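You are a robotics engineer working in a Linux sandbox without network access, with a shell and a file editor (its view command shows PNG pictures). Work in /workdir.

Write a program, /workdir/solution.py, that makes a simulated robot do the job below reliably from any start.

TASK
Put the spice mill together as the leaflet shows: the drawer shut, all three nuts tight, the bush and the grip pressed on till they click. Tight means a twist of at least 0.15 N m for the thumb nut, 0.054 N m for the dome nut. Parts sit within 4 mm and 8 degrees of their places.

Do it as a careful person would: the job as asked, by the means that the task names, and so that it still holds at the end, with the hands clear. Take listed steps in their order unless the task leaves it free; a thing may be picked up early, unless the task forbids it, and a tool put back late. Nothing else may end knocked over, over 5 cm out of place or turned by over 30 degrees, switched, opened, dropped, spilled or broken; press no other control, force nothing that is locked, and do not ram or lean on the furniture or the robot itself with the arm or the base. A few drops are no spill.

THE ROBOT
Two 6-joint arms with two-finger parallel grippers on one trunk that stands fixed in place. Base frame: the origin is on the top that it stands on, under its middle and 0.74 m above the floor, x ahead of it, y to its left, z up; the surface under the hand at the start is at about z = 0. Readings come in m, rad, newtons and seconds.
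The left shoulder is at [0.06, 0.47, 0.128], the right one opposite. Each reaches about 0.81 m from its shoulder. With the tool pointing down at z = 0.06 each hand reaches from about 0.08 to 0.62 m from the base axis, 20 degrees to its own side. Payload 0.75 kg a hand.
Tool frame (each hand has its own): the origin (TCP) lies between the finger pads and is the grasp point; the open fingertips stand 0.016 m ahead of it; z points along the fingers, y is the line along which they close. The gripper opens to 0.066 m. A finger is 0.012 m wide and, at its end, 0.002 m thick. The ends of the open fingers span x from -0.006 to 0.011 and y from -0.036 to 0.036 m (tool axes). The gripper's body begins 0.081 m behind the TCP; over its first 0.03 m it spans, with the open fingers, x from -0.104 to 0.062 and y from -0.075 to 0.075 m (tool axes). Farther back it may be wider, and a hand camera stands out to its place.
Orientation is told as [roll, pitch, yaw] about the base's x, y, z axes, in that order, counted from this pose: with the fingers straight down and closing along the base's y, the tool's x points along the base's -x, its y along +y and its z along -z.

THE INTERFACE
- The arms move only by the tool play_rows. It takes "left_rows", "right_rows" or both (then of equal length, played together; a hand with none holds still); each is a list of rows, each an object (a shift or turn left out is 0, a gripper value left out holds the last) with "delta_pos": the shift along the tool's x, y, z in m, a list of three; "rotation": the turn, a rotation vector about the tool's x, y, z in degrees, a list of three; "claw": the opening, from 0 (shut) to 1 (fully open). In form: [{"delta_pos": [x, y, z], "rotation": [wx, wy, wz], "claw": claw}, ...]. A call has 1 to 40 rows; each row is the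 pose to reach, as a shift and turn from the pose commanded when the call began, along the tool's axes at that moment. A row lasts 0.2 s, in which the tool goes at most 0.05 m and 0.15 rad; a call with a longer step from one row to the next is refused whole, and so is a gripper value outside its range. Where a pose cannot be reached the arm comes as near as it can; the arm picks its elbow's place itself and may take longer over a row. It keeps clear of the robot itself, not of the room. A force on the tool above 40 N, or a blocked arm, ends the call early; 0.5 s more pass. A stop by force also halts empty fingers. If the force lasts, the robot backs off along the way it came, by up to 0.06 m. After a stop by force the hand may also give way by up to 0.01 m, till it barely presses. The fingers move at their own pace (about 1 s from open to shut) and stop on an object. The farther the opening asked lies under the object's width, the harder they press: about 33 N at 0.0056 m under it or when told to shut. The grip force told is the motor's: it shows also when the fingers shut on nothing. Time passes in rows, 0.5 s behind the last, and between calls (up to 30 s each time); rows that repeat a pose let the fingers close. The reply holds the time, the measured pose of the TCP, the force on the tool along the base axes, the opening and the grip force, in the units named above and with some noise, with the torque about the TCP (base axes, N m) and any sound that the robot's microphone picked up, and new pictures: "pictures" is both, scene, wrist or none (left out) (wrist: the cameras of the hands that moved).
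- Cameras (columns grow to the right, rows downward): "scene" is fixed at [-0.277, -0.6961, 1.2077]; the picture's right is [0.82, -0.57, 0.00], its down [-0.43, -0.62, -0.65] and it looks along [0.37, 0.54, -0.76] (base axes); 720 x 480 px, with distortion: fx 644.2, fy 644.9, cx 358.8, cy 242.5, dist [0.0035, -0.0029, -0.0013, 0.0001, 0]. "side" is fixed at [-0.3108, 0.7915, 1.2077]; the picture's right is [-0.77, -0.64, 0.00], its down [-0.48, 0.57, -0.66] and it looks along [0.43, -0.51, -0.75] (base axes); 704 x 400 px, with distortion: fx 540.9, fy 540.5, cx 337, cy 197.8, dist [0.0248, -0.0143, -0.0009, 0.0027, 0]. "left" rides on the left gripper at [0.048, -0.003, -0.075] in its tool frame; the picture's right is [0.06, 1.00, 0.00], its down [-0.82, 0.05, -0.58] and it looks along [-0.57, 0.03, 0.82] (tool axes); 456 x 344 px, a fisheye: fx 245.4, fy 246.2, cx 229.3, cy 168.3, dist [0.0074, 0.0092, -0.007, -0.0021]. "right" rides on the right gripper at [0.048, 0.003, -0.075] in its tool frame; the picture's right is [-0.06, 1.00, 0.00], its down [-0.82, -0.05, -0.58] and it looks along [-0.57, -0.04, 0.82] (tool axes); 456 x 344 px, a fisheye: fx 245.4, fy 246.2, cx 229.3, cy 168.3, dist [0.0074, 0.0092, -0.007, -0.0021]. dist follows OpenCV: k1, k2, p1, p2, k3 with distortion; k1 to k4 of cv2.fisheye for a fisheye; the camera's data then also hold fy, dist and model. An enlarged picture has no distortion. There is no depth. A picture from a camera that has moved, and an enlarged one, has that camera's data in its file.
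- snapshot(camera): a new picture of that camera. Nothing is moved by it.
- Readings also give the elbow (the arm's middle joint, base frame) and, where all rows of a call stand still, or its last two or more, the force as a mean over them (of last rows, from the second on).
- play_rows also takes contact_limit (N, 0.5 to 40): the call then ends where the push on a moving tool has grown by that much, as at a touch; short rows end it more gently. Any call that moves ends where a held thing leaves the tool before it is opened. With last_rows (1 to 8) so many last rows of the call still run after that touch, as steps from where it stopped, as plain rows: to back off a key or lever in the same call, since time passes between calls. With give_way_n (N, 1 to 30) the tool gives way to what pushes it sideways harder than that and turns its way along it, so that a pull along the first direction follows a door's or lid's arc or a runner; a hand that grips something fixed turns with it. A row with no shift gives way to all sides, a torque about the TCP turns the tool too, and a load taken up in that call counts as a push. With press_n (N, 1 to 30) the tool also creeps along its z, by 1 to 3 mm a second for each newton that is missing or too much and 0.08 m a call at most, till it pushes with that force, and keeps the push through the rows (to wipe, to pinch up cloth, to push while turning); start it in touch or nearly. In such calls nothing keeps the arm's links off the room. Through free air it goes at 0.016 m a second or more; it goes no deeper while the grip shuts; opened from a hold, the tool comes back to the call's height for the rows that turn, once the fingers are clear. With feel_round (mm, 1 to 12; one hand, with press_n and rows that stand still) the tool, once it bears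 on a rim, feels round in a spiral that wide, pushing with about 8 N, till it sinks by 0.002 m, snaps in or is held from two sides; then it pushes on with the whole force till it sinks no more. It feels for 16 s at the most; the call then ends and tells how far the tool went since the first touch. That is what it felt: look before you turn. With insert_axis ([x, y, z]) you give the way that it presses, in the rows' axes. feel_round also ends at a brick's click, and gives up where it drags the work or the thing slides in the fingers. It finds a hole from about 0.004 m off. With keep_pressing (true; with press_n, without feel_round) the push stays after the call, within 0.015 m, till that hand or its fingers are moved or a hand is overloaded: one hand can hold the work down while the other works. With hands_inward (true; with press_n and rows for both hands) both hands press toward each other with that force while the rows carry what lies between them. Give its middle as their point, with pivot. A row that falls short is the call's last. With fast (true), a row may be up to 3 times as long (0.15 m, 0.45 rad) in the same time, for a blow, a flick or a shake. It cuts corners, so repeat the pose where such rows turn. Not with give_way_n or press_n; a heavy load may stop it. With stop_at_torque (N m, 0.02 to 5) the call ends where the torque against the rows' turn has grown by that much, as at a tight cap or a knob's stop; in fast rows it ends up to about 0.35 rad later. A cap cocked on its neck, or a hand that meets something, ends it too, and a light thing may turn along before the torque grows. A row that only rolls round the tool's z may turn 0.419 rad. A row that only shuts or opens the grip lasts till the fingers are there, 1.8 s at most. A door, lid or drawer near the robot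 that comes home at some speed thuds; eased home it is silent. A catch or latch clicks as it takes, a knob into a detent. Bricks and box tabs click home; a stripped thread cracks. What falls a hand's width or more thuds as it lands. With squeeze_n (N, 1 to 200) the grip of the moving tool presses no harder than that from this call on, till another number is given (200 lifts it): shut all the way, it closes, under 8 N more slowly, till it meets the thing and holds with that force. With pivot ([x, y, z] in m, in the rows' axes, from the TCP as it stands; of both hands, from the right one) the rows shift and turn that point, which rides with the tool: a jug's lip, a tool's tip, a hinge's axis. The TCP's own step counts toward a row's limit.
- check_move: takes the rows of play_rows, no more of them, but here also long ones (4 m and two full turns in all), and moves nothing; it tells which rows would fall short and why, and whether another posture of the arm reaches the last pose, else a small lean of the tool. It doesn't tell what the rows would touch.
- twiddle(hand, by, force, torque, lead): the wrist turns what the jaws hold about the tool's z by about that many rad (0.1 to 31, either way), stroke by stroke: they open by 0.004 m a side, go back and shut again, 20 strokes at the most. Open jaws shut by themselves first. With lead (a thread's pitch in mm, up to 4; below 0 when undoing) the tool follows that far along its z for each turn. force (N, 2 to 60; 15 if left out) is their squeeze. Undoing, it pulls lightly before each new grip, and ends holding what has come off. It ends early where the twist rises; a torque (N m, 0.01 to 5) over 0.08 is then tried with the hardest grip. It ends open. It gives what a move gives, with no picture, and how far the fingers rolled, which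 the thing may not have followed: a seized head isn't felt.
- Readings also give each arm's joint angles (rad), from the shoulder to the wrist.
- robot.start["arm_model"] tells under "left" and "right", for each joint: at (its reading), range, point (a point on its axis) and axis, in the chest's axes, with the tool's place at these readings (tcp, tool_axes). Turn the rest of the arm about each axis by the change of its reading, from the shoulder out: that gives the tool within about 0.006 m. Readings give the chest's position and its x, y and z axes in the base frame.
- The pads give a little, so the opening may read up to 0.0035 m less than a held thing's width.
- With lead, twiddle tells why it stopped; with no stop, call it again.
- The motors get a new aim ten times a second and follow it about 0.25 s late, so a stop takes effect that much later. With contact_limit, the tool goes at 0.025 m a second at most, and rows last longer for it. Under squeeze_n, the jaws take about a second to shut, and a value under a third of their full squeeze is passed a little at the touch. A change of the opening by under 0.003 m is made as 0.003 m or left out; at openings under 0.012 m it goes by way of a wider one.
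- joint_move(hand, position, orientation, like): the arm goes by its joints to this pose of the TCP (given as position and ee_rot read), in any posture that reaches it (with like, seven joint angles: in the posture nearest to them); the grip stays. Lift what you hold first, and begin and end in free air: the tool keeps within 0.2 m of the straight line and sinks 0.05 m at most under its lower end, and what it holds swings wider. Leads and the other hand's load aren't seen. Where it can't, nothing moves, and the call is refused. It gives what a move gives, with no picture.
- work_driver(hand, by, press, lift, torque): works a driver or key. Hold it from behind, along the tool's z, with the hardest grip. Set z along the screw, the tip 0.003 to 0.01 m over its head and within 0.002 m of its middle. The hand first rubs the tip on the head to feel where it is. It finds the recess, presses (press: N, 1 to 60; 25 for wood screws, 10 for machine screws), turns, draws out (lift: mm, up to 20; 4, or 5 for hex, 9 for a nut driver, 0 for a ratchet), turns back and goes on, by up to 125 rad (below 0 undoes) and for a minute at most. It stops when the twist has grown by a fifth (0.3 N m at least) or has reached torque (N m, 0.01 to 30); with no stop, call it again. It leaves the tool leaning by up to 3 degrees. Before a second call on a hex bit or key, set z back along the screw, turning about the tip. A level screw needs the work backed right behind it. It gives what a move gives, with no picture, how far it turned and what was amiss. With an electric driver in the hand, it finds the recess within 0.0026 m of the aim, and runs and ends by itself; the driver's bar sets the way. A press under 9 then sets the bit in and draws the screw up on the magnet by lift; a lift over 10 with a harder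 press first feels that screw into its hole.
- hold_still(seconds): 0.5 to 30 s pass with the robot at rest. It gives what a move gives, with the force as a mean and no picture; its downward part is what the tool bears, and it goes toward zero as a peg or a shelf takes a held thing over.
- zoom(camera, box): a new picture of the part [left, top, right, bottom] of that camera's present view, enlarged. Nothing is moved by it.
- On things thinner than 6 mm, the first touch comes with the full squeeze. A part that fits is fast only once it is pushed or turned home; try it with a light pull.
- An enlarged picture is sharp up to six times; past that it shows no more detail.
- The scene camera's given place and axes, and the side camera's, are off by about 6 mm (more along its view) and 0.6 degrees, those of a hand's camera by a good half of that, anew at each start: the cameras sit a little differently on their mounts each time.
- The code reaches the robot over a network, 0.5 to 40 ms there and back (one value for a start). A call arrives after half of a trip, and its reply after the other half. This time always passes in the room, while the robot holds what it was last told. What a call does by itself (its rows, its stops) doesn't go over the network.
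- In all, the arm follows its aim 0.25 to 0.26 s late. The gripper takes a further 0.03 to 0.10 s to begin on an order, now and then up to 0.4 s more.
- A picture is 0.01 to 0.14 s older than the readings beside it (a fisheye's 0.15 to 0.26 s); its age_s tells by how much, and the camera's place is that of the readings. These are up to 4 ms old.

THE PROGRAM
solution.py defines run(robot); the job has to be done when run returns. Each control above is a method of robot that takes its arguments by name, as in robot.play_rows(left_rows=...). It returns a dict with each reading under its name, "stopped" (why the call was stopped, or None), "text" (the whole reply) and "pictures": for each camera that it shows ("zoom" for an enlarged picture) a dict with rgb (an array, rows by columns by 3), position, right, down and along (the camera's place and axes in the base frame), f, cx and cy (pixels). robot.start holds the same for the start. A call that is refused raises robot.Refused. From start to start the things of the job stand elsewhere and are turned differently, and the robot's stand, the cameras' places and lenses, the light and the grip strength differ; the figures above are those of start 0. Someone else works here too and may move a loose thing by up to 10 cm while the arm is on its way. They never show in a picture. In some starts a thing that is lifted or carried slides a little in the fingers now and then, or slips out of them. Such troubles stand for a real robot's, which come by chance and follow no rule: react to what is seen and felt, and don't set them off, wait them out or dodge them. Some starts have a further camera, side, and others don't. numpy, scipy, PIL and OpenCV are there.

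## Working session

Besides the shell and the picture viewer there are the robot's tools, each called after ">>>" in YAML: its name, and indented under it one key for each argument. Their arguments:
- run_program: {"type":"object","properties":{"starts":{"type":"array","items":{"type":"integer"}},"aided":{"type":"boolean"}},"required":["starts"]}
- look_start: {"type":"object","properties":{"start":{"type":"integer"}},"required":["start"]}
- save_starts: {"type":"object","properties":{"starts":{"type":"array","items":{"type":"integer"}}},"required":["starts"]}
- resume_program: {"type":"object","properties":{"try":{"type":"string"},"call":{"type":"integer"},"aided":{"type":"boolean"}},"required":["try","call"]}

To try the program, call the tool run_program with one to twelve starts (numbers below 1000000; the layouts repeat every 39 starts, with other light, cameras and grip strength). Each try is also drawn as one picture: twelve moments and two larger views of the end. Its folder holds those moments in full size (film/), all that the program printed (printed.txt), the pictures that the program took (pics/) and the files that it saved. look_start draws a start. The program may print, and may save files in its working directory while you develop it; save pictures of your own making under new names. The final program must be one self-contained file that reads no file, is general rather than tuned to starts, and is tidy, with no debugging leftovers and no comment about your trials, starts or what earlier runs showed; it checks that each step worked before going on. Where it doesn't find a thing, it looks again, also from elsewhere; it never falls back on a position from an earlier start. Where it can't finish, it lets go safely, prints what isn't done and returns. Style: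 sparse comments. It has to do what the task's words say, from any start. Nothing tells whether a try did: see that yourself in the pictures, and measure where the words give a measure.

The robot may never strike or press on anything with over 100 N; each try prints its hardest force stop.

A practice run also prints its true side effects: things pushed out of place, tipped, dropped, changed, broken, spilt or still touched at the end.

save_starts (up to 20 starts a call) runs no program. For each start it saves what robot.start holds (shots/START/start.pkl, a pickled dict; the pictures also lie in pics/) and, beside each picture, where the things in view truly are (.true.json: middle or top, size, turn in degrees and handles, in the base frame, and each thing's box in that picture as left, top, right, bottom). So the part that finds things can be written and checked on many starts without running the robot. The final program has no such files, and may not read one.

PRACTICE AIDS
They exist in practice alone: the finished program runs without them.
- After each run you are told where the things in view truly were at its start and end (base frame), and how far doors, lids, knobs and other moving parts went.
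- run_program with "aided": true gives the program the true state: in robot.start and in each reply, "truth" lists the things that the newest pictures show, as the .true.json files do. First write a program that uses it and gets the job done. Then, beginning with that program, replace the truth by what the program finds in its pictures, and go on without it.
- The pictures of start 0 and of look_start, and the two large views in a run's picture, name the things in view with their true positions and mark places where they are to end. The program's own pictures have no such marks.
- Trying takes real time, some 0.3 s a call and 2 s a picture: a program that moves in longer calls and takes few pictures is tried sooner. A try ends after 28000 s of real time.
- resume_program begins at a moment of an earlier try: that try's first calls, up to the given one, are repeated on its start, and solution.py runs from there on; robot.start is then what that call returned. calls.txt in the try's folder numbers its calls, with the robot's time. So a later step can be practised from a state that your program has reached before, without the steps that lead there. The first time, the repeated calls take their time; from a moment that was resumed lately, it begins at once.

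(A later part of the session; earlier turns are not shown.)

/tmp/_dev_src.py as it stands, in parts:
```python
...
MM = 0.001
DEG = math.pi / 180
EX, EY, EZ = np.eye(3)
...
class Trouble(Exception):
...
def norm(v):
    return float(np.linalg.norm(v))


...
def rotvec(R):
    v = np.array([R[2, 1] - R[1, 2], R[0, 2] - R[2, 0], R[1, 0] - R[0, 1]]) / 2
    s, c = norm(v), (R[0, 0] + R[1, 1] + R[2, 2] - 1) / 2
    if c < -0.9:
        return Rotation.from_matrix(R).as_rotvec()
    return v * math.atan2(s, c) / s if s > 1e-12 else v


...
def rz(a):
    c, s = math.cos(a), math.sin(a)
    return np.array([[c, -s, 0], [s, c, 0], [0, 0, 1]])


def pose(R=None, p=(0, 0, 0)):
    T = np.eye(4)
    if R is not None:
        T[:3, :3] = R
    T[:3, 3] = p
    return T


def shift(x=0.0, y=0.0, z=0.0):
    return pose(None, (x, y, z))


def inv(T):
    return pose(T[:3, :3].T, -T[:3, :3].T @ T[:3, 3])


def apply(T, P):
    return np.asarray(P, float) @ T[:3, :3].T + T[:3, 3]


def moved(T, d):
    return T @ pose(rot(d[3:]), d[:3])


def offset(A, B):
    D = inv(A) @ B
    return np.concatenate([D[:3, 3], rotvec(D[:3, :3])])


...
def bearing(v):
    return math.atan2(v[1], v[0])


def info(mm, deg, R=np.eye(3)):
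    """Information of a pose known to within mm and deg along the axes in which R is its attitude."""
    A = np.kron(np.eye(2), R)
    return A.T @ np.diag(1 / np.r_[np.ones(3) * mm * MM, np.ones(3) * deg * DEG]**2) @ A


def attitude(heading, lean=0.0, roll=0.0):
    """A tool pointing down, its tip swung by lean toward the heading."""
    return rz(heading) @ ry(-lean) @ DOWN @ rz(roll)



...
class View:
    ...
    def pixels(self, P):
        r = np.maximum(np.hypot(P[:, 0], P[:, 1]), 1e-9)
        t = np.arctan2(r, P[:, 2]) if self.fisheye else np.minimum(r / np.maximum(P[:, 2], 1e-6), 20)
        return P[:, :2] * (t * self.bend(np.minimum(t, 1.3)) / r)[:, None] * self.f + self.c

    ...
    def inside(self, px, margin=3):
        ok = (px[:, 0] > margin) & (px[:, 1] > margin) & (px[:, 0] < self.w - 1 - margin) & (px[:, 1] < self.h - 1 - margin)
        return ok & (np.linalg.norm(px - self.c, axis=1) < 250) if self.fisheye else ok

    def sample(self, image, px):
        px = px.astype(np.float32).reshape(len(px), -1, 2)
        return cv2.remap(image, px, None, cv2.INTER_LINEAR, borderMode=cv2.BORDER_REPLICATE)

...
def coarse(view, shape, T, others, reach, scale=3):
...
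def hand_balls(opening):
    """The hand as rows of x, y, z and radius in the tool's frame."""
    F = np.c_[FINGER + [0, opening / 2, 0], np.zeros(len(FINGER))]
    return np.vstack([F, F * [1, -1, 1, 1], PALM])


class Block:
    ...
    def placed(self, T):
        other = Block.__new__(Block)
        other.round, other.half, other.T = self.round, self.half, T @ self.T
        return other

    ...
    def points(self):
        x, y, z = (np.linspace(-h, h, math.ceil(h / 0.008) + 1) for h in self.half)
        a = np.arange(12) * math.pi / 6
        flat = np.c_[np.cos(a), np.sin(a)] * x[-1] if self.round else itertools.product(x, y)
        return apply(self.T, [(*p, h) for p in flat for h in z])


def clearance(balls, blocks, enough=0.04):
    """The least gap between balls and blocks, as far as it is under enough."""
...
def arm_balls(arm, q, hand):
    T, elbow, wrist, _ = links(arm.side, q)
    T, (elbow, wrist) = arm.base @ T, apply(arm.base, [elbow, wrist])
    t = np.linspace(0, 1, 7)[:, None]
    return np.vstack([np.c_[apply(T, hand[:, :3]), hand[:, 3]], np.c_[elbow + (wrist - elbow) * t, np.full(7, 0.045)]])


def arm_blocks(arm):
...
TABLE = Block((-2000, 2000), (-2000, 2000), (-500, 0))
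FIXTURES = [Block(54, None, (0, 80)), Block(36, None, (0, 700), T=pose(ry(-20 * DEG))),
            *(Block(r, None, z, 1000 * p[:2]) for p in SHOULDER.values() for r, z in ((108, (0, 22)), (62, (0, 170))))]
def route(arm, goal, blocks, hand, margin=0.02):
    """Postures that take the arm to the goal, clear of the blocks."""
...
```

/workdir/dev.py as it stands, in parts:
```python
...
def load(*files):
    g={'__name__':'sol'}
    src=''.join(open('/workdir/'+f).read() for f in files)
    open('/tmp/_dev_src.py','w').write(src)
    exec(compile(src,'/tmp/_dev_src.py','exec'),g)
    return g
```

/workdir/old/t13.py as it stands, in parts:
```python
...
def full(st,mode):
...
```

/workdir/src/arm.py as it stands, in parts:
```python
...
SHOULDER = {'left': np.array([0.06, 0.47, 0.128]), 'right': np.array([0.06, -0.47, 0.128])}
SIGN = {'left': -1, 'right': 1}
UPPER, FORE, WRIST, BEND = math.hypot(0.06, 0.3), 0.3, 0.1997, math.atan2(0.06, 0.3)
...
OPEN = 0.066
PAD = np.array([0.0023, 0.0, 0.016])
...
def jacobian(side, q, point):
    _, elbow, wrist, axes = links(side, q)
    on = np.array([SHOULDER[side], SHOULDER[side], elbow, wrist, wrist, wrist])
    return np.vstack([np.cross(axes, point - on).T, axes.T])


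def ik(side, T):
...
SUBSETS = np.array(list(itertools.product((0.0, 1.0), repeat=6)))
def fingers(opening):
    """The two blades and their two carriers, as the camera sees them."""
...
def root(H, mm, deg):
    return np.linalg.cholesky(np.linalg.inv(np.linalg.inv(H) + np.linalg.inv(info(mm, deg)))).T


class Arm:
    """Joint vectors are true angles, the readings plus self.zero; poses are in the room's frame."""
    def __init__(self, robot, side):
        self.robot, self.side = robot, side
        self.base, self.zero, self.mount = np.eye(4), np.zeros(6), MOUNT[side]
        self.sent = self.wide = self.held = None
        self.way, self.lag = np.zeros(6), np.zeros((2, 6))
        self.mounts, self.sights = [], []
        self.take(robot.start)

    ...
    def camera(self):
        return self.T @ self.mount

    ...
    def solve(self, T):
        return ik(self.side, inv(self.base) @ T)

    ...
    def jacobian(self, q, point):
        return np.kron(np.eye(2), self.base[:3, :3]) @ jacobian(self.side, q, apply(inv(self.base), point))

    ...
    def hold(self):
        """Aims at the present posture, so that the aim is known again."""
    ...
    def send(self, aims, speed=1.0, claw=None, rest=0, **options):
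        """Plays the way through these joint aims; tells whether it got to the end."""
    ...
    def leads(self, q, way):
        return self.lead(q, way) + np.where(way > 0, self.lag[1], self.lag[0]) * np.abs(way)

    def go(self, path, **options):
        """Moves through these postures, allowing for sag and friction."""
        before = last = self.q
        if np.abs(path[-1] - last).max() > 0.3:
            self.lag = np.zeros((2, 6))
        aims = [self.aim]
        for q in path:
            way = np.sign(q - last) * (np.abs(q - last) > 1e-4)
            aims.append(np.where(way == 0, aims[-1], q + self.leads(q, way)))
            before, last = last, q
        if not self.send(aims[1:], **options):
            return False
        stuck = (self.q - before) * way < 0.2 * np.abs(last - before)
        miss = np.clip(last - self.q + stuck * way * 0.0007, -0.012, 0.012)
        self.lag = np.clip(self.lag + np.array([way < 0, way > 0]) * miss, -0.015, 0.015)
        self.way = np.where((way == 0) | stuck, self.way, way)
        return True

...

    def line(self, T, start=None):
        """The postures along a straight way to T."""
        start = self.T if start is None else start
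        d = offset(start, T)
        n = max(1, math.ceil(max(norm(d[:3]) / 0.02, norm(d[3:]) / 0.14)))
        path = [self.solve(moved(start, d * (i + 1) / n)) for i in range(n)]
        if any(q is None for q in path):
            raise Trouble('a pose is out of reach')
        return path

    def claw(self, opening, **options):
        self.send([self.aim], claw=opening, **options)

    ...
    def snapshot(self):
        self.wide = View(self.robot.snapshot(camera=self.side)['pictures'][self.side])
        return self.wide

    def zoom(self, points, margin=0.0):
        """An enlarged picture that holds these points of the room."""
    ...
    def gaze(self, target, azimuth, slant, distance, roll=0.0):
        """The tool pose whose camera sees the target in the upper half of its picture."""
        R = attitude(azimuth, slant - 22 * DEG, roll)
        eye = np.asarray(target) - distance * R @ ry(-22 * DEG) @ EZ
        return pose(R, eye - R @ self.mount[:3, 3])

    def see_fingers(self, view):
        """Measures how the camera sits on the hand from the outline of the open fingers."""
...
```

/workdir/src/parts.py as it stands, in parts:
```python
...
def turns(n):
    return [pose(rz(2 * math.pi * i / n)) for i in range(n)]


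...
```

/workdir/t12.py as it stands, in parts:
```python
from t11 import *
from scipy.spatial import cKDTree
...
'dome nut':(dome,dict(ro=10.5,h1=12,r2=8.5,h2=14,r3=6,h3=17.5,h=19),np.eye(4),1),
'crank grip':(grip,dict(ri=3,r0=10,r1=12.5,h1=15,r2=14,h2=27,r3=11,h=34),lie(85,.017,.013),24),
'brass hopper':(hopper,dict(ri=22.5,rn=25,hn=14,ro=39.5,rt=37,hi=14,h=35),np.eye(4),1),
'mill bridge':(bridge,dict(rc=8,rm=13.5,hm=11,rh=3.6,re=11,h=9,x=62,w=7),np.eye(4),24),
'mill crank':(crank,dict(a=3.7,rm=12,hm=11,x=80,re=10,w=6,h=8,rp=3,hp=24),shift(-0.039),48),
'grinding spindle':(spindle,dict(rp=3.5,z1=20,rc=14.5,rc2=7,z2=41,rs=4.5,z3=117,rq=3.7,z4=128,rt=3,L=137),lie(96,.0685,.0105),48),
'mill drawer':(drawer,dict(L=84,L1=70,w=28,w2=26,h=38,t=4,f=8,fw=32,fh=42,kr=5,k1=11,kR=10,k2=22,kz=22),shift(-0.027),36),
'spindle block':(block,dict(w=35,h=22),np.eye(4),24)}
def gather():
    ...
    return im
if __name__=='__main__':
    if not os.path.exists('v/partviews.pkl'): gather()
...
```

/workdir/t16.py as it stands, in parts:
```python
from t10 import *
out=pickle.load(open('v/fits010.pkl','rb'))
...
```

View /workdir/v/a.png

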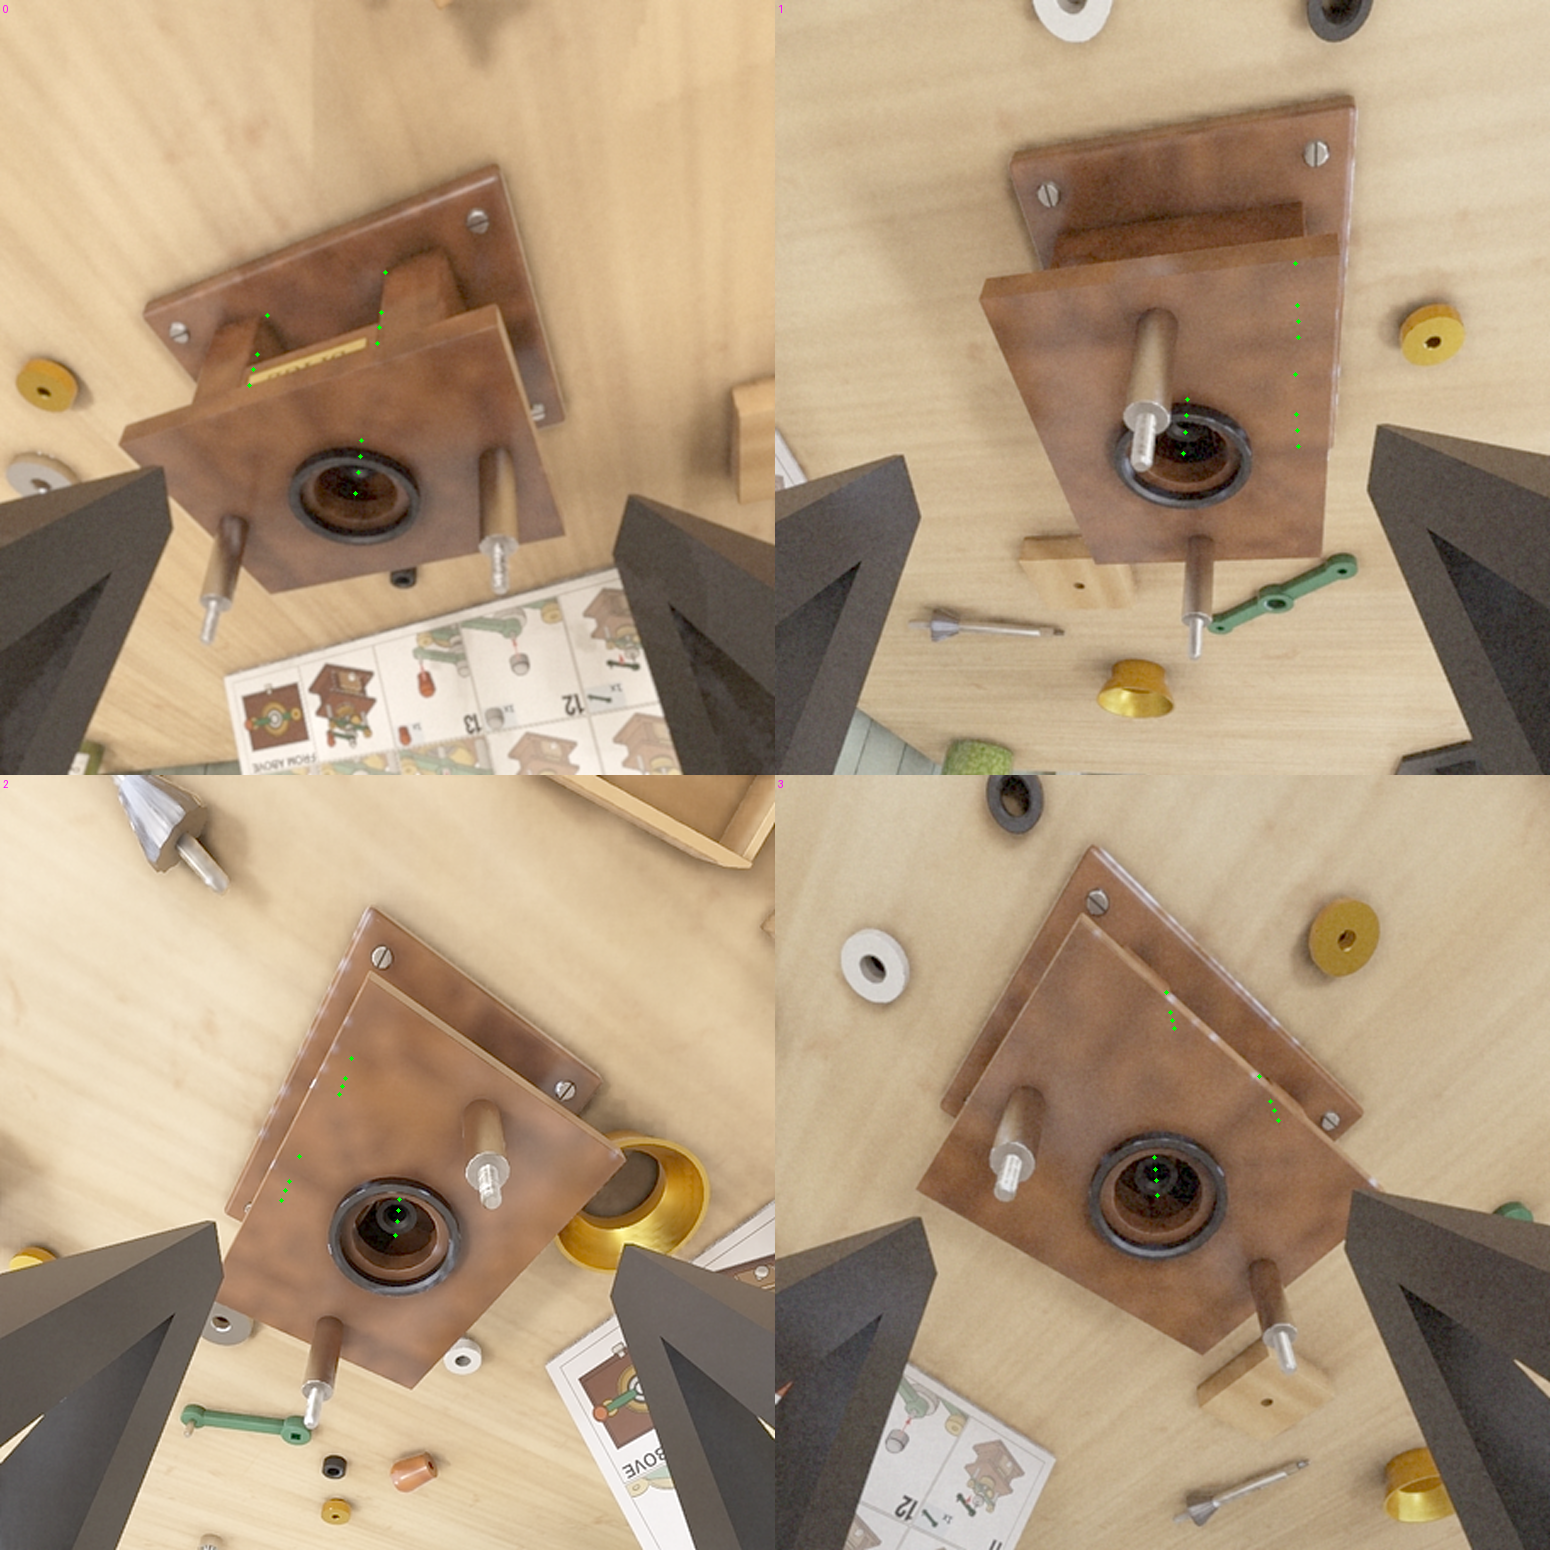

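```bash
cd /workdir && cat > src/scene.py <<'EOF'


# ---------------------------------------------------------------- seeing

HEART = np.array([0, 0, 0.07])


def post(arm, heading, reach, height, lean=0.0):
    """A posture by the hand's bearing from its own shoulder, counted toward the other arm (degrees)."""
    a = heading * DEG * SIGN[arm.side]
    place = [*(SHOULDER[arm.side][:2] + reach * np.array([math.cos(a), math.sin(a)])), height]
    return ik(arm.side, pose(attitude(a, lean * DEG), place))


def fit(view, shape, T, others, mm, deg, R, reach=0):
    """Fits a pose known to within mm and deg along the axes in which R is its attitude."""
    start = T
    if reach:
        start = pose(T[:3, :3], coarse(view, shape, T, others, reach * MM * view.f[0] / norm(T[:3, 3]))[0][:3, 3])
    return refine(view, shape, start, (T, info(np.array(mm), np.array(deg), R)), others, (10, 6, 4, 3))


def seek_frame(view, T0, others):
    """The mill's frame in a picture, from a guess that may be some centimetres and degrees off."""
    tries = [coarse(view, FRAME + PLINTH, pose(rz(a), (0, 0, dz)) @ T0, others, 100)
             for dz in (-0.025, 0, 0.025) for a in np.arange(-3, 4) * 0.05]
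    tries.sort(key=lambda t: -t[1])
    prior = T0, info(30, 6)
    return max((refine(view, FRAME, T, prior, others, (10, 6, 4, 3, 2)) for T, _ in tries[:4]), key=lambda r: r[2])


class Scene:
    """What is known of the room. Once the mill is found, its frame is the room's."""

    def __init__(self, robot):
        self.arms = [Arm(robot, side) for side in ('left', 'right')]
        self.origin = np.eye(4)
        self.parts, self.fixed = [], list(FIXTURES)

    def other(self, arm):
        return self.arms[arm is self.arms[0]]

    def blocks(self, arm, skip=()):
        loose = [b for p in self.parts if p not in skip and p is not arm.held for b in p.blocks()]
        return self.fixed + loose + arm_blocks(self.other(arm))

    def bodies(self, arm, skip=None):
        """All that can hide something from the arm's camera."""
        C = inv(arm.camera)
        near = [p for p in self.parts if p is not skip and norm(p.middle - arm.T[:3, 3]) < 0.3]
        return [arm.hand(), (FRAME + PLINTH, C)] + [(p.kind.shape, C @ self.place(p)) for p in near]

    def place(self, part):
        return next((arm.T @ inv(arm.grasp) for arm in self.arms if arm.held is part), part.T)

    def travel(self, arm, q, **options):
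        hand = hand_balls(max(arm.opening, options.get('claw', 0)))
        if arm.held:
            P = apply(inv(arm.grasp), arm.held.kind.points)
            hand = np.vstack([hand, np.c_[P, np.zeros(len(P))]])
        for _ in range(3):
            if arm.go(route(arm, q, self.blocks(arm) + [TABLE], hand), rest=1, **options):
                return
            if arm.held and arm.opening < arm.held.kind.width / 2:
                break
        raise Trouble('the %s arm was stopped: %s' % (arm.side, arm.stopped))

    def park(self, arm):
        self.travel(arm, post(arm, 0, 0.2, 0.27))

    def dark_patch(self, arm):
        """Where on the table the arm's picture shows the most dark wood."""
        x, y = np.meshgrid(np.arange(0.1, 0.6, 0.01), np.arange(-0.45, 0.45, 0.01))
        P = np.c_[x.ravel(), y.ravel(), np.full(x.size, 0.06)]
        px = arm.wide.pixels(apply(inv(arm.camera), P))
        colour = arm.wide.sample(arm.wide.log, px)[:, 0]
        colour -= np.median(arm.wide.log[:100, 100:-100], (0, 1))
        dark = (colour[:, 1] < -0.35) & (colour[:, 0] - colour[:, 1] > 0.08) & arm.wide.inside(px)
        mass = cv2.GaussianBlur(dark.reshape(x.shape).astype(np.float32), (0, 0), 4)
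        return mass.max(), P[mass.argmax()] * [1, 1, 0]

    def find_mill(self):
        for heading in (60, 35, 80):
            found = []
            for arm in self.arms:
                self.travel(arm, post(arm, heading, 0.22, 0.28, 18))
                arm.see_fingers(arm.snapshot())
                mass, spot = self.dark_patch(arm)
                found.append((mass / norm(spot - SHOULDER[arm.side]), spot, arm))
            for _, spot, arm in sorted(found, key=lambda f: -f[0]):
                q = arm.solve(arm.gaze(spot + HEART, arm.heading(spot), 45 * DEG, 0.33))
                if q is None:
                    continue
                self.travel(arm, q)
                T, _, score = seek_frame(arm.zoom([spot + HEART], 0.15), inv(arm.camera) @ shift(*spot), [arm.hand()])
                if score > 0.2:
                    W = arm.camera @ T
                    return pose(rz(bearing(W[:3, 0])), W[:3, 3] * [1, 1, 0])
        raise Trouble('the mill was not found')

    def calibrate(self, arm):
        """Looks at the mill from several sides to learn the arm's true geometry."""
        shots = []
        for swing, slant, distance, roll in ((0, 45, 0.32, 0), (-25, 45, 0.3, 17), (25, 45, 0.3, -17), (0, 65, 0.33, 0), (0, 28, 0.28, 0),
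                                             (-12, 35, 0.26, -30), (12, 58, 0.26, 30), (0, 55, 0.38, 0), (-15, 60, 0.38, 0)):
            q = arm.solve(arm.gaze(HEART, arm.heading(HEART) + swing * DEG, slant * DEG, distance, roll * DEG))
            if q is None or clearance(arm_balls(arm, q, hand_balls(OPEN)), self.blocks(arm) + [TABLE]) < 0.03:
                continue
            self.travel(arm, q)
            if len(arm.mounts) < 4:
                arm.see_fingers(arm.snapshot())
            view = arm.zoom([HEART], 0.135)
            T, H, score = seek_frame(view, inv(arm.camera), [arm.hand()])
            if score > 0.2:
                shots.append((arm.read, view))
                arm.sights.append((arm.read, T, root(H, 0.25, 0.1)))
                arm.calibrate(self.origin)
            if len(shots) == 6:
                break
        if len(shots) < 3:
            raise Trouble('the %s camera does not see the mill well enough' % arm.side)
        arm.sights = []
        for read, view in shots:
            T = inv(arm.at(read + arm.zero) @ arm.mount)
            T, H, _ = refine(view, FRAME, T, (T, info(20, 4)), [arm.hand()], (6, 4, 3, 2))
            arm.sights.append((read, T, root(H, 0.25, 0.1)))
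        arm.calibrate(self.origin)

    def settle_in(self):
        for arm in self.arms:
            arm.hold()
        self.origin = inv(self.find_mill())
        self.fixed = [b.placed(self.origin) for b in FIXTURES] + FRAME_BLOCKS
        for arm in self.arms:
            arm.base = self.origin
        for arm in self.arms:
            self.park(self.other(arm))
            self.calibrate(arm)
        self.park(self.arms[1])

    def sight(self, arm, part, reach=12):
        """Measures a loose part's place anew; tells how well the picture shows it."""
        view = arm.zoom(apply(part.T, part.kind.points), (reach + 4) * MM)
        tilt = 3 if part.T[2, 2] < 0.9 else 0.2
        T, _, score = fit(view, part.kind.shape, inv(arm.camera) @ part.T, self.bodies(arm, part),
                          (10, 10, 0.3), (tilt, tilt, 10), part.T[:3, :3], reach)
        if score > 0.12:
            part.T = arm.camera @ T
        return score
EOF
cat > src/job.py <<'EOF'


# ---------------------------------------------------------------- handling

RISE = 0.055
SPARE = 0.012


def strain(q):
    return (0.6 * abs(q[3]) + 3 * max(0, abs(q[5]) - 2.2) + 5 * max(0, 0.7 + BEND - q[2])
            + 5 * max(0, 0.6 - q[4]) + 8 * max(0, q[4] - 2.05))


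class Seat:
    """Where a part goes: its equivalent poses, the way out of them and how far out it first touches."""

    def __init__(self, poses, entry, out=EZ, stop=0.0):
        self.poses, self.entry, self.out, self.stop = poses, entry * MM, out, stop * MM

    def stations(self, T):
        at = lambda d: shift(*self.out * d) @ T
        return [at(self.stop), at((self.stop + self.entry) / 2), shift(z=0.025) @ at(self.entry + 0.003)]


class Hands(Scene):
    def spread(self, kind):
        return min(OPEN, kind.width + SPARE)

    def cost(self, arm, poses, opening, blocks, close=()):
        """How awkward it is to pass through these tool poses; the close blocks may be all but touched."""
        qs = [arm.solve(T) for T in poses]
        if any(q is None for q in qs):
            return math.inf
        hand, gap = hand_balls(opening), 0.008
        for q in qs:
            balls = arm_balls(arm, q, hand)
            gap = clearance(balls, blocks, gap)
            if gap < 0.002 or clearance(balls, [TABLE, *close], 0.001) < 0.0004:
                return math.inf
        return max(map(strain, qs)) + (0.008 - gap) / 0.002

    def ways_in(self, kind, T):
        back = shift(z=-0.022) if kind is HOPPER else np.eye(4)
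        return [T, T @ back, shift(z=RISE / 2) @ T @ back, shift(z=RISE) @ T @ back]

    def pick_cost(self, arm, part, T, G, blocks):
        """The best of the part's equivalent poses to take it in by the grasp G."""
        kind, best = part.kind, (math.inf, None)
        own = [] if kind is HOPPER else [b.placed(T) for b in kind.blocks]
        if kind.round and abs(T[2, 2]) < 0.9:
            level = pose(rz(math.atan2(T[2, 1], T[2, 0])))
            starts = [T @ level, T @ level @ pose(rz(math.pi))]
        else:
            starts = [T @ t for t in (turns(24) if kind.round else turns(2 if kind is BRIDGE else 1))]
        for S in starts:
            if (S @ G)[2, 2] < -0.4:
                best = min(best, (self.cost(arm, self.ways_in(kind, S @ G), self.spread(kind), blocks, own), S), key=lambda c: c[0])
        return best

    def seat_cost(self, arm, part, seat, G):
        stack = [p for p in self.parts if p.fitted]
        blocks = [b for b in self.blocks(arm, [part, *stack]) if b not in FRAME_BLOCKS]
        close = FRAME_BLOCKS + [b for p in stack for b in p.blocks()]
        costs = [(self.cost(arm, [S @ G for S in seat.stations(T)], part.kind.width + 0.008, blocks, close), T) for T in seat.poses]
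        return min(costs, key=lambda c: c[0])

    def plan(self, part, seat):
        """An arm, a grasp, and the part's pose as taken and as seated."""
        plans = []
        for arm in self.arms:
            blocks = self.blocks(arm, [part])
            for G, extra in part.kind.grasps:
                there, goal = self.seat_cost(arm, part, seat, G)
                if there < math.inf:
                    here, start = self.pick_cost(arm, part, part.T, G, blocks)
                    plans.append((here + there + extra, arm, G, start, goal))
        plans = [p for p in plans if p[0] < math.inf]
        return min(plans, key=lambda p: p[0])[1:] if plans else None

    def take(self, arm, part, G, start):
        kind = part.kind
        self.park(self.other(arm))
        part.T = start
        self.travel(arm, arm.solve(self.ways_in(kind, start @ G)[-1]), claw=OPEN)
        if self.sight(arm, part) < 0.12:
            raise Trouble('the %s is not where it lay' % kind.name)
        if kind.round:
            part.T = part.T @ pose(rz(-offset(start, part.T)[5]))
        T = part.T @ G
        near = T @ shift(z=-0.022) if kind is HOPPER else shift(z=min(0.03, kind.points[:, 2].max() + 0.003)) @ T
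        arm.go(arm.line(near), claw=self.spread(kind))
        arm.settle(near, within=(1, 2, 1))
        arm.go(arm.line(moved(T, offset(T, near) * 0.15)), speed=0.5)
        arm.settle(T, within=(0.5, 0.5, 0.7))
        arm.claw(0)
        if abs(arm.opening - kind.width + 0.001) > 0.003:
            raise Trouble('the fingers missed the %s' % kind.name)
        arm.held, arm.grasp = part, inv(part.T) @ arm.T
        arm.grasp = arm.grasp @ shift(y=(inv(arm.grasp) @ G)[1, 3])
        arm.go(arm.line(shift(z=RISE) @ arm.T), speed=0.5)

    def check_hold(self, arm):
        """Measures how the part sits in the fingers."""
        part = arm.held
        T = self.place(part)
        view = arm.zoom(apply(T, part.kind.points), 0.006)
        T, _, score = fit(view, part.kind.shape, inv(arm.camera) @ T, self.bodies(arm, part),
                          (1, 0.5, 0.5), (1, 3, 1), inv(arm.grasp)[:3, :3])
        if part.kind.round:
            T = T @ pose(rz(-offset(inv(arm.grasp @ arm.mount), T)[5]))
        arm.grasp = inv(arm.mount @ T)
        return score

    def depth(self, arm, goal, out):
        return (self.place(arm.held)[:3, 3] - goal[:3, 3]) @ out

    def feed(self, arm, goal, out, end, step=0.004):
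        """Moves the held part along its way in until it gets to the end or stops."""
        nose, stalls = inv(arm.grasp)[:3, 3], 0
        while stalls < 2:
            now = self.depth(arm, goal, out)
            if now < end + 0.0005:
                break
            target = max(now - step * (1 + stalls), end - 0.002 * stalls)
            arm.steer(shift(*out * target) @ goal @ arm.grasp, nose, 0.3 + 1.2 * np.abs(out), 0.7, learn=False)
            stalls = stalls + 1 if now - self.depth(arm, goal, out) < min(0.001, 0.3 * (now - target)) else 0
        return self.depth(arm, goal, out)

    def insert(self, arm, seat, goal, nose=(0, 0, 0)):
        at = lambda d: shift(*seat.out * d) @ goal @ arm.grasp
        self.travel(arm, arm.solve(seat.stations(goal)[-1] @ arm.grasp))
        self.check_hold(arm)
        nose = apply(inv(arm.grasp), nose)
        arm.go(arm.line(shift(z=0.008) @ at(seat.entry + 0.003)), speed=0.5)
        arm.go(arm.line(shift(z=0.002) @ at(seat.entry + 0.003)), speed=0.3)
        arm.settle(at(seat.entry + 0.002), nose, 0.25 + 0.75 * np.abs(seat.out), 0.5)
        return self.feed(arm, goal, seat.out, seat.stop - 0.004 * (seat.stop == 0))

    def release(self, arm, leave=0.06):
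        part = arm.held
        part.T = self.place(part)
        arm.go([arm.q + 0], speed=0.3)
        arm.claw(part.kind.width + 0.008)
        arm.held = None
        if part.kind is HOPPER:
            arm.go(arm.line(arm.T @ shift(z=-0.022)), speed=0.5)
        arm.go(arm.line(shift(z=leave) @ arm.T), speed=0.6)
EOF
python3 - <<'EOF'
s=open('/workdir/src/arm.py').read()
a=s.index("    def go(self"); b=s.index("    def line(")
s=s[:a]+'''    def go(self, path, learn=True, **options):
        """Moves through these postures, allowing for sag and friction."""
        before = last = self.q
        if np.abs(path[-1] - last).max() > 0.3:
            self.lag = np.zeros((2, 6))
        aims = [self.aim]
        for q in path:
            way = np.sign(q - last) * (np.abs(q - last) > 1e-4)
            aims.append(np.where(way == 0, aims[-1], q + self.leads(q, way)))
            before, last = last, q
        if not self.send(aims[1:], **options):
            return False
        stuck = (self.q - before) * way < 0.2 * np.abs(last - before)
        miss = np.clip(last - self.q + stuck * way * 0.0007, -0.012, 0.012)
        self.lag = np.clip(self.lag + learn * np.array([way < 0, way > 0]) * miss, -0.015, 0.015)
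        self.way = np.where((way == 0) | stuck, self.way, way)
        return True

    def error(self, T, point, mm=1.0, deg=1.0):
        """What a point of the tool lacks in place and attitude, along the room's axes and in these units."""
        now = self.T
        return np.r_[(apply(T, point) - apply(now, point)) / MM / mm, rotvec(T[:3, :3] @ now[:3, :3].T) / DEG / deg]

    def steer(self, T, point, mm, deg, **options):
        """One small move toward T that spares joints which would have to reverse."""
        e = self.error(T, point, mm, deg)
        J = self.jacobian(self.q, apply(self.T, point)) / np.r_[np.ones(3) * mm * MM, np.ones(3) * deg * DEG][:, None]
        A = J * SUBSETS[1:, None]
        dq = np.linalg.solve(A.transpose(0, 2, 1) @ A + np.eye(6) / 0.1**2, (e @ A)[..., None])[..., 0]
        doubt = SUBSETS[1:] * (np.where(dq * self.way > 0, 0.00015, 0.0005) + 0.05 * np.abs(dq))
        cost = ((dq @ J.T - e)**2).sum(1) + doubt**2 @ (J**2).sum(0)
        return self.go([self.q + dq[cost.argmin()]], speed=0.3, **options)

    def settle(self, T, point=PAD, mm=0.5, deg=0.7, tries=10):
        for _ in range(tries):
            e = self.error(T, point, mm, deg)
            if max(norm(e[:3]), norm(e[3:])) < 1:
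                return True
            if not self.steer(T, point, mm, deg):
                break
        return False

'''+s[b:]
s=s.replace("self.sent = self.wide = self.held = None","self.sent = self.wide = self.held = self.grasp = None")
open('/workdir/src/arm.py','w').write(s)
s=open('/workdir/src/job.py').read()
s=s.replace("arm.settle(near, within=(1, 2, 1))","arm.settle(near, PAD, np.array([1, 1, 2]), 1)").replace("arm.settle(T, within=(0.5, 0.5, 0.7))","arm.settle(T, PAD, 0.6, 0.7)")
open('/workdir/src/job.py','w').write(s)
EOF
cat > exp/log.py <<'EOF'


import pickle, time, sys, types, traceback, base64, zlib, io
LOG, FITS, NOTE = [], {}, ['']
class Proxy:
    def __init__(self, robot, n=0):
        self.r, self.n, self.start, self.Refused, self.truth, self.t = robot, n, robot.start, robot.Refused, None, robot.start['t']
    def __getattr__(self, name):
        def call(**k):
            out = getattr(self.r, name)(**k)
            self.n += 1
            self.t = out.get('t', self.t)
            if out.get('truth'): self.truth = out['truth']
            for p in (out.get('pictures') or {}).values():
                p['n'], p['truth'] = self.n, out.get('truth')
            if out.get('stopped'): say('STOP', name, out['stopped'])
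            for line in out['text'].split('\n'):
                if 'sound' in line or 'heard' in line: say('   ', line)
            LOG.append(dict(tag='call', n=self.n, name=name, text=out['text'], args={a: b for a, b in k.items() if 'rows' not in a}))
            return out
        return call
ROBOT = [None]
def say(*a):
    with np.printoptions(precision=2, suppress=True, linewidth=200):
        line = '%d ' % ROBOT[0].n + ' '.join(('%.2f' % x if isinstance(x, float) else str(x)) for x in a)
    with open('trace.txt', 'a') as f: f.write(line + '\n')
def six(d): return np.r_[d[:3] / MM, d[3:] / DEG]
def hook(cls, name):
    def deco(f):
        old = getattr(cls, name)
        setattr(cls, name, lambda *a, **k: f(old, *a, **k))
    return deco
@hook(Arm, 'send')
def _(old, self, aims, *a, **k):
    before = self.read.copy()
    ok = old(self, aims, *a, **k)
    LOG.append(dict(tag='move', n=ROBOT[0].n, side=self.side, before=before, read=self.read.copy(), sent=self.sent.copy(), t=ROBOT[0].t, f=self.force, tq=self.torque, opening=self.opening,
                    stopped=self.stopped, zero=self.zero.copy(), T=self.T, lag=self.lag.copy(), held=self.held and (self.held.kind.name, self.T @ inv(self.grasp))))
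    return ok
@hook(Arm, 'settle')
def _(old, self, T, point=PAD, *a, **k):
    n, e0 = ROBOT[0].n, self.error(T, point)
    ok = old(self, T, point, *a, **k)
    say('  settle', ok, ROBOT[0].n - n, e0[:3], '->', self.error(T, point))
    return ok
@hook(Arm, 'calibrate')
def _(old, self, nominal):
    self.misfits = old(self, nominal)
    return self.misfits
@hook(View, '__init__')
def _(old, self, pic):
    old(self, pic); self.pic = pic
_refine = refine
def refine(view, shape, T, prior, others=(), *a, **k):
    out = _refine(view, shape, T, prior, others, *a, **k)
    key = (view.pic['n'], id(shape) if not k.get('only') else 0)
    if key not in FITS or out[2] > FITS[key][4] or shape is not FRAME and not k.get('only'):
        FITS[key] = (view.pic, shape, out[0], others, out[2], prior, T)
    return out
_mod = types.ModuleType('sol'); sys.modules['sol'] = _mod
def register():
    for k, v in list(globals().items()):
        if isinstance(v, type) and v.__module__ == globals().get('__name__'):
            v.__module__ = 'sol'; setattr(_mod, k, v)
def shared():
    return [ROBOT[0], *KINDS, *FRAME_BLOCKS, *FIXTURES]
class Pk(pickle.Pickler):
    def persistent_id(self, o):
        return next((i for i, s in enumerate(self.S) if o is s), None) if isinstance(o, (Proxy, Kind, Block)) else None
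class Up(pickle.Unpickler):
    def persistent_load(self, i): return shared()[i]
def checkpoint(job, name):
    register()
    keep = [(a.wide, a.wide.maps, a.wide.pic) for a in job.arms]
    for a in job.arms: a.wide.maps = {}
    f = io.BytesIO(); p = Pk(f); p.S = shared(); p.dump(job)
    pickle.dump((ROBOT[0].n, f.getvalue()), open('ck_%s.pkl' % name, 'wb'))
    say('==', name, 't', ROBOT[0].t)
def restore(path):
    register()
    n, blob = pickle.load(open(path, 'rb'))
    ROBOT[0].n = n
    return Up(io.BytesIO(blob)).load()
def dump():
    register()
    pickle.dump(LOG, open('log.pkl', 'wb'))
    pickle.dump(FITS, open('fits.pkl', 'wb'))
TRUE_NAMES = {'mill drawer': (DRAWER, -0.027), 'grinding spindle': (SPINDLE, 0), 'grinding ring': (RING, 0), 'brass hopper': (HOPPER, 0), 'mill bridge': (BRIDGE, 0),
              'thumb nut': (THUMB_NUT, 0), 'nylon bush': (BUSH, 0), 'spacer': (SPACER, 0), 'notched collar': (COLLAR, 0), 'mill crank': (CRANK, -0.039),
              'dome nut': (DOME_NUT, 0), 'crank grip': (GRIP, 0), 'spindle block': (WOOD, 0)}
EOF
python3 - <<'EOF'
import pickle,json,glob,numpy as np
# yaw conventions of the truth vs. my models
V=pickle.load(open('/workdir/v/partviews.pkl','rb'))
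import sys; sys.path.insert(0,'/workdir')
import os; os.chdir('/workdir')
src=open('t12.py').read().replace('from t11 import *','from t10 import *')
g={'__name__':'x'}; exec(src,g)
for name in ('mill drawer','grinding spindle','mill bridge','mill crank','crank grip','spindle block'):
    r=[]
    for e in V[name][:5]:
        f=g['place'](e,name)
        if f: 
            T=e['cam']@f['T']@g['inv'](g['M'][name][2]); r.append((round(np.degrees(g['wrap'](g['bearing'](T[:3,0])-np.radians(e['thing']['yaw'])))),round(f['s'],2)))
    print(name,r)
EOF
```

```text
mill drawer [(90, np.float64(0.16)), (90, np.float64(0.23)), (92, np.float64(0.11)), (89, np.float64(0.12)), (-73, np.float64(0.13))]
grinding spindle [(-87, np.float64(0.19)), (-89, np.float64(0.3)), (-95, np.float64(0.14)), (-92, np.float64(0.29)), (-88, np.float64(0.23))]
mill bridge [(6, np.float64(0.16)), (-179, np.float64(0.16)), (0, np.float64(0.27)), (-173, np.float64(0.15)), (-180, np.float64(0.35))]
mill crank [(0, np.float64(0.23)), (0, np.float64(0.31)), (-1, np.float64(0.26)), (-2, np.float64(0.25)), (0, np.float64(0.22))]
crank grip [(179, np.float64(0.25)), (-177, np.float64(0.24)), (-177, np.float64(0.33)), (-175, np.float64(0.21)), (-172, np.float64(0.16))]
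spindle block [(0, np.float64(0.17)), (90, np.float64(0.57)), (0, np.float64(0.49)), (-89, np.float64(0.25)), (91, np.float64(0.23))]
```

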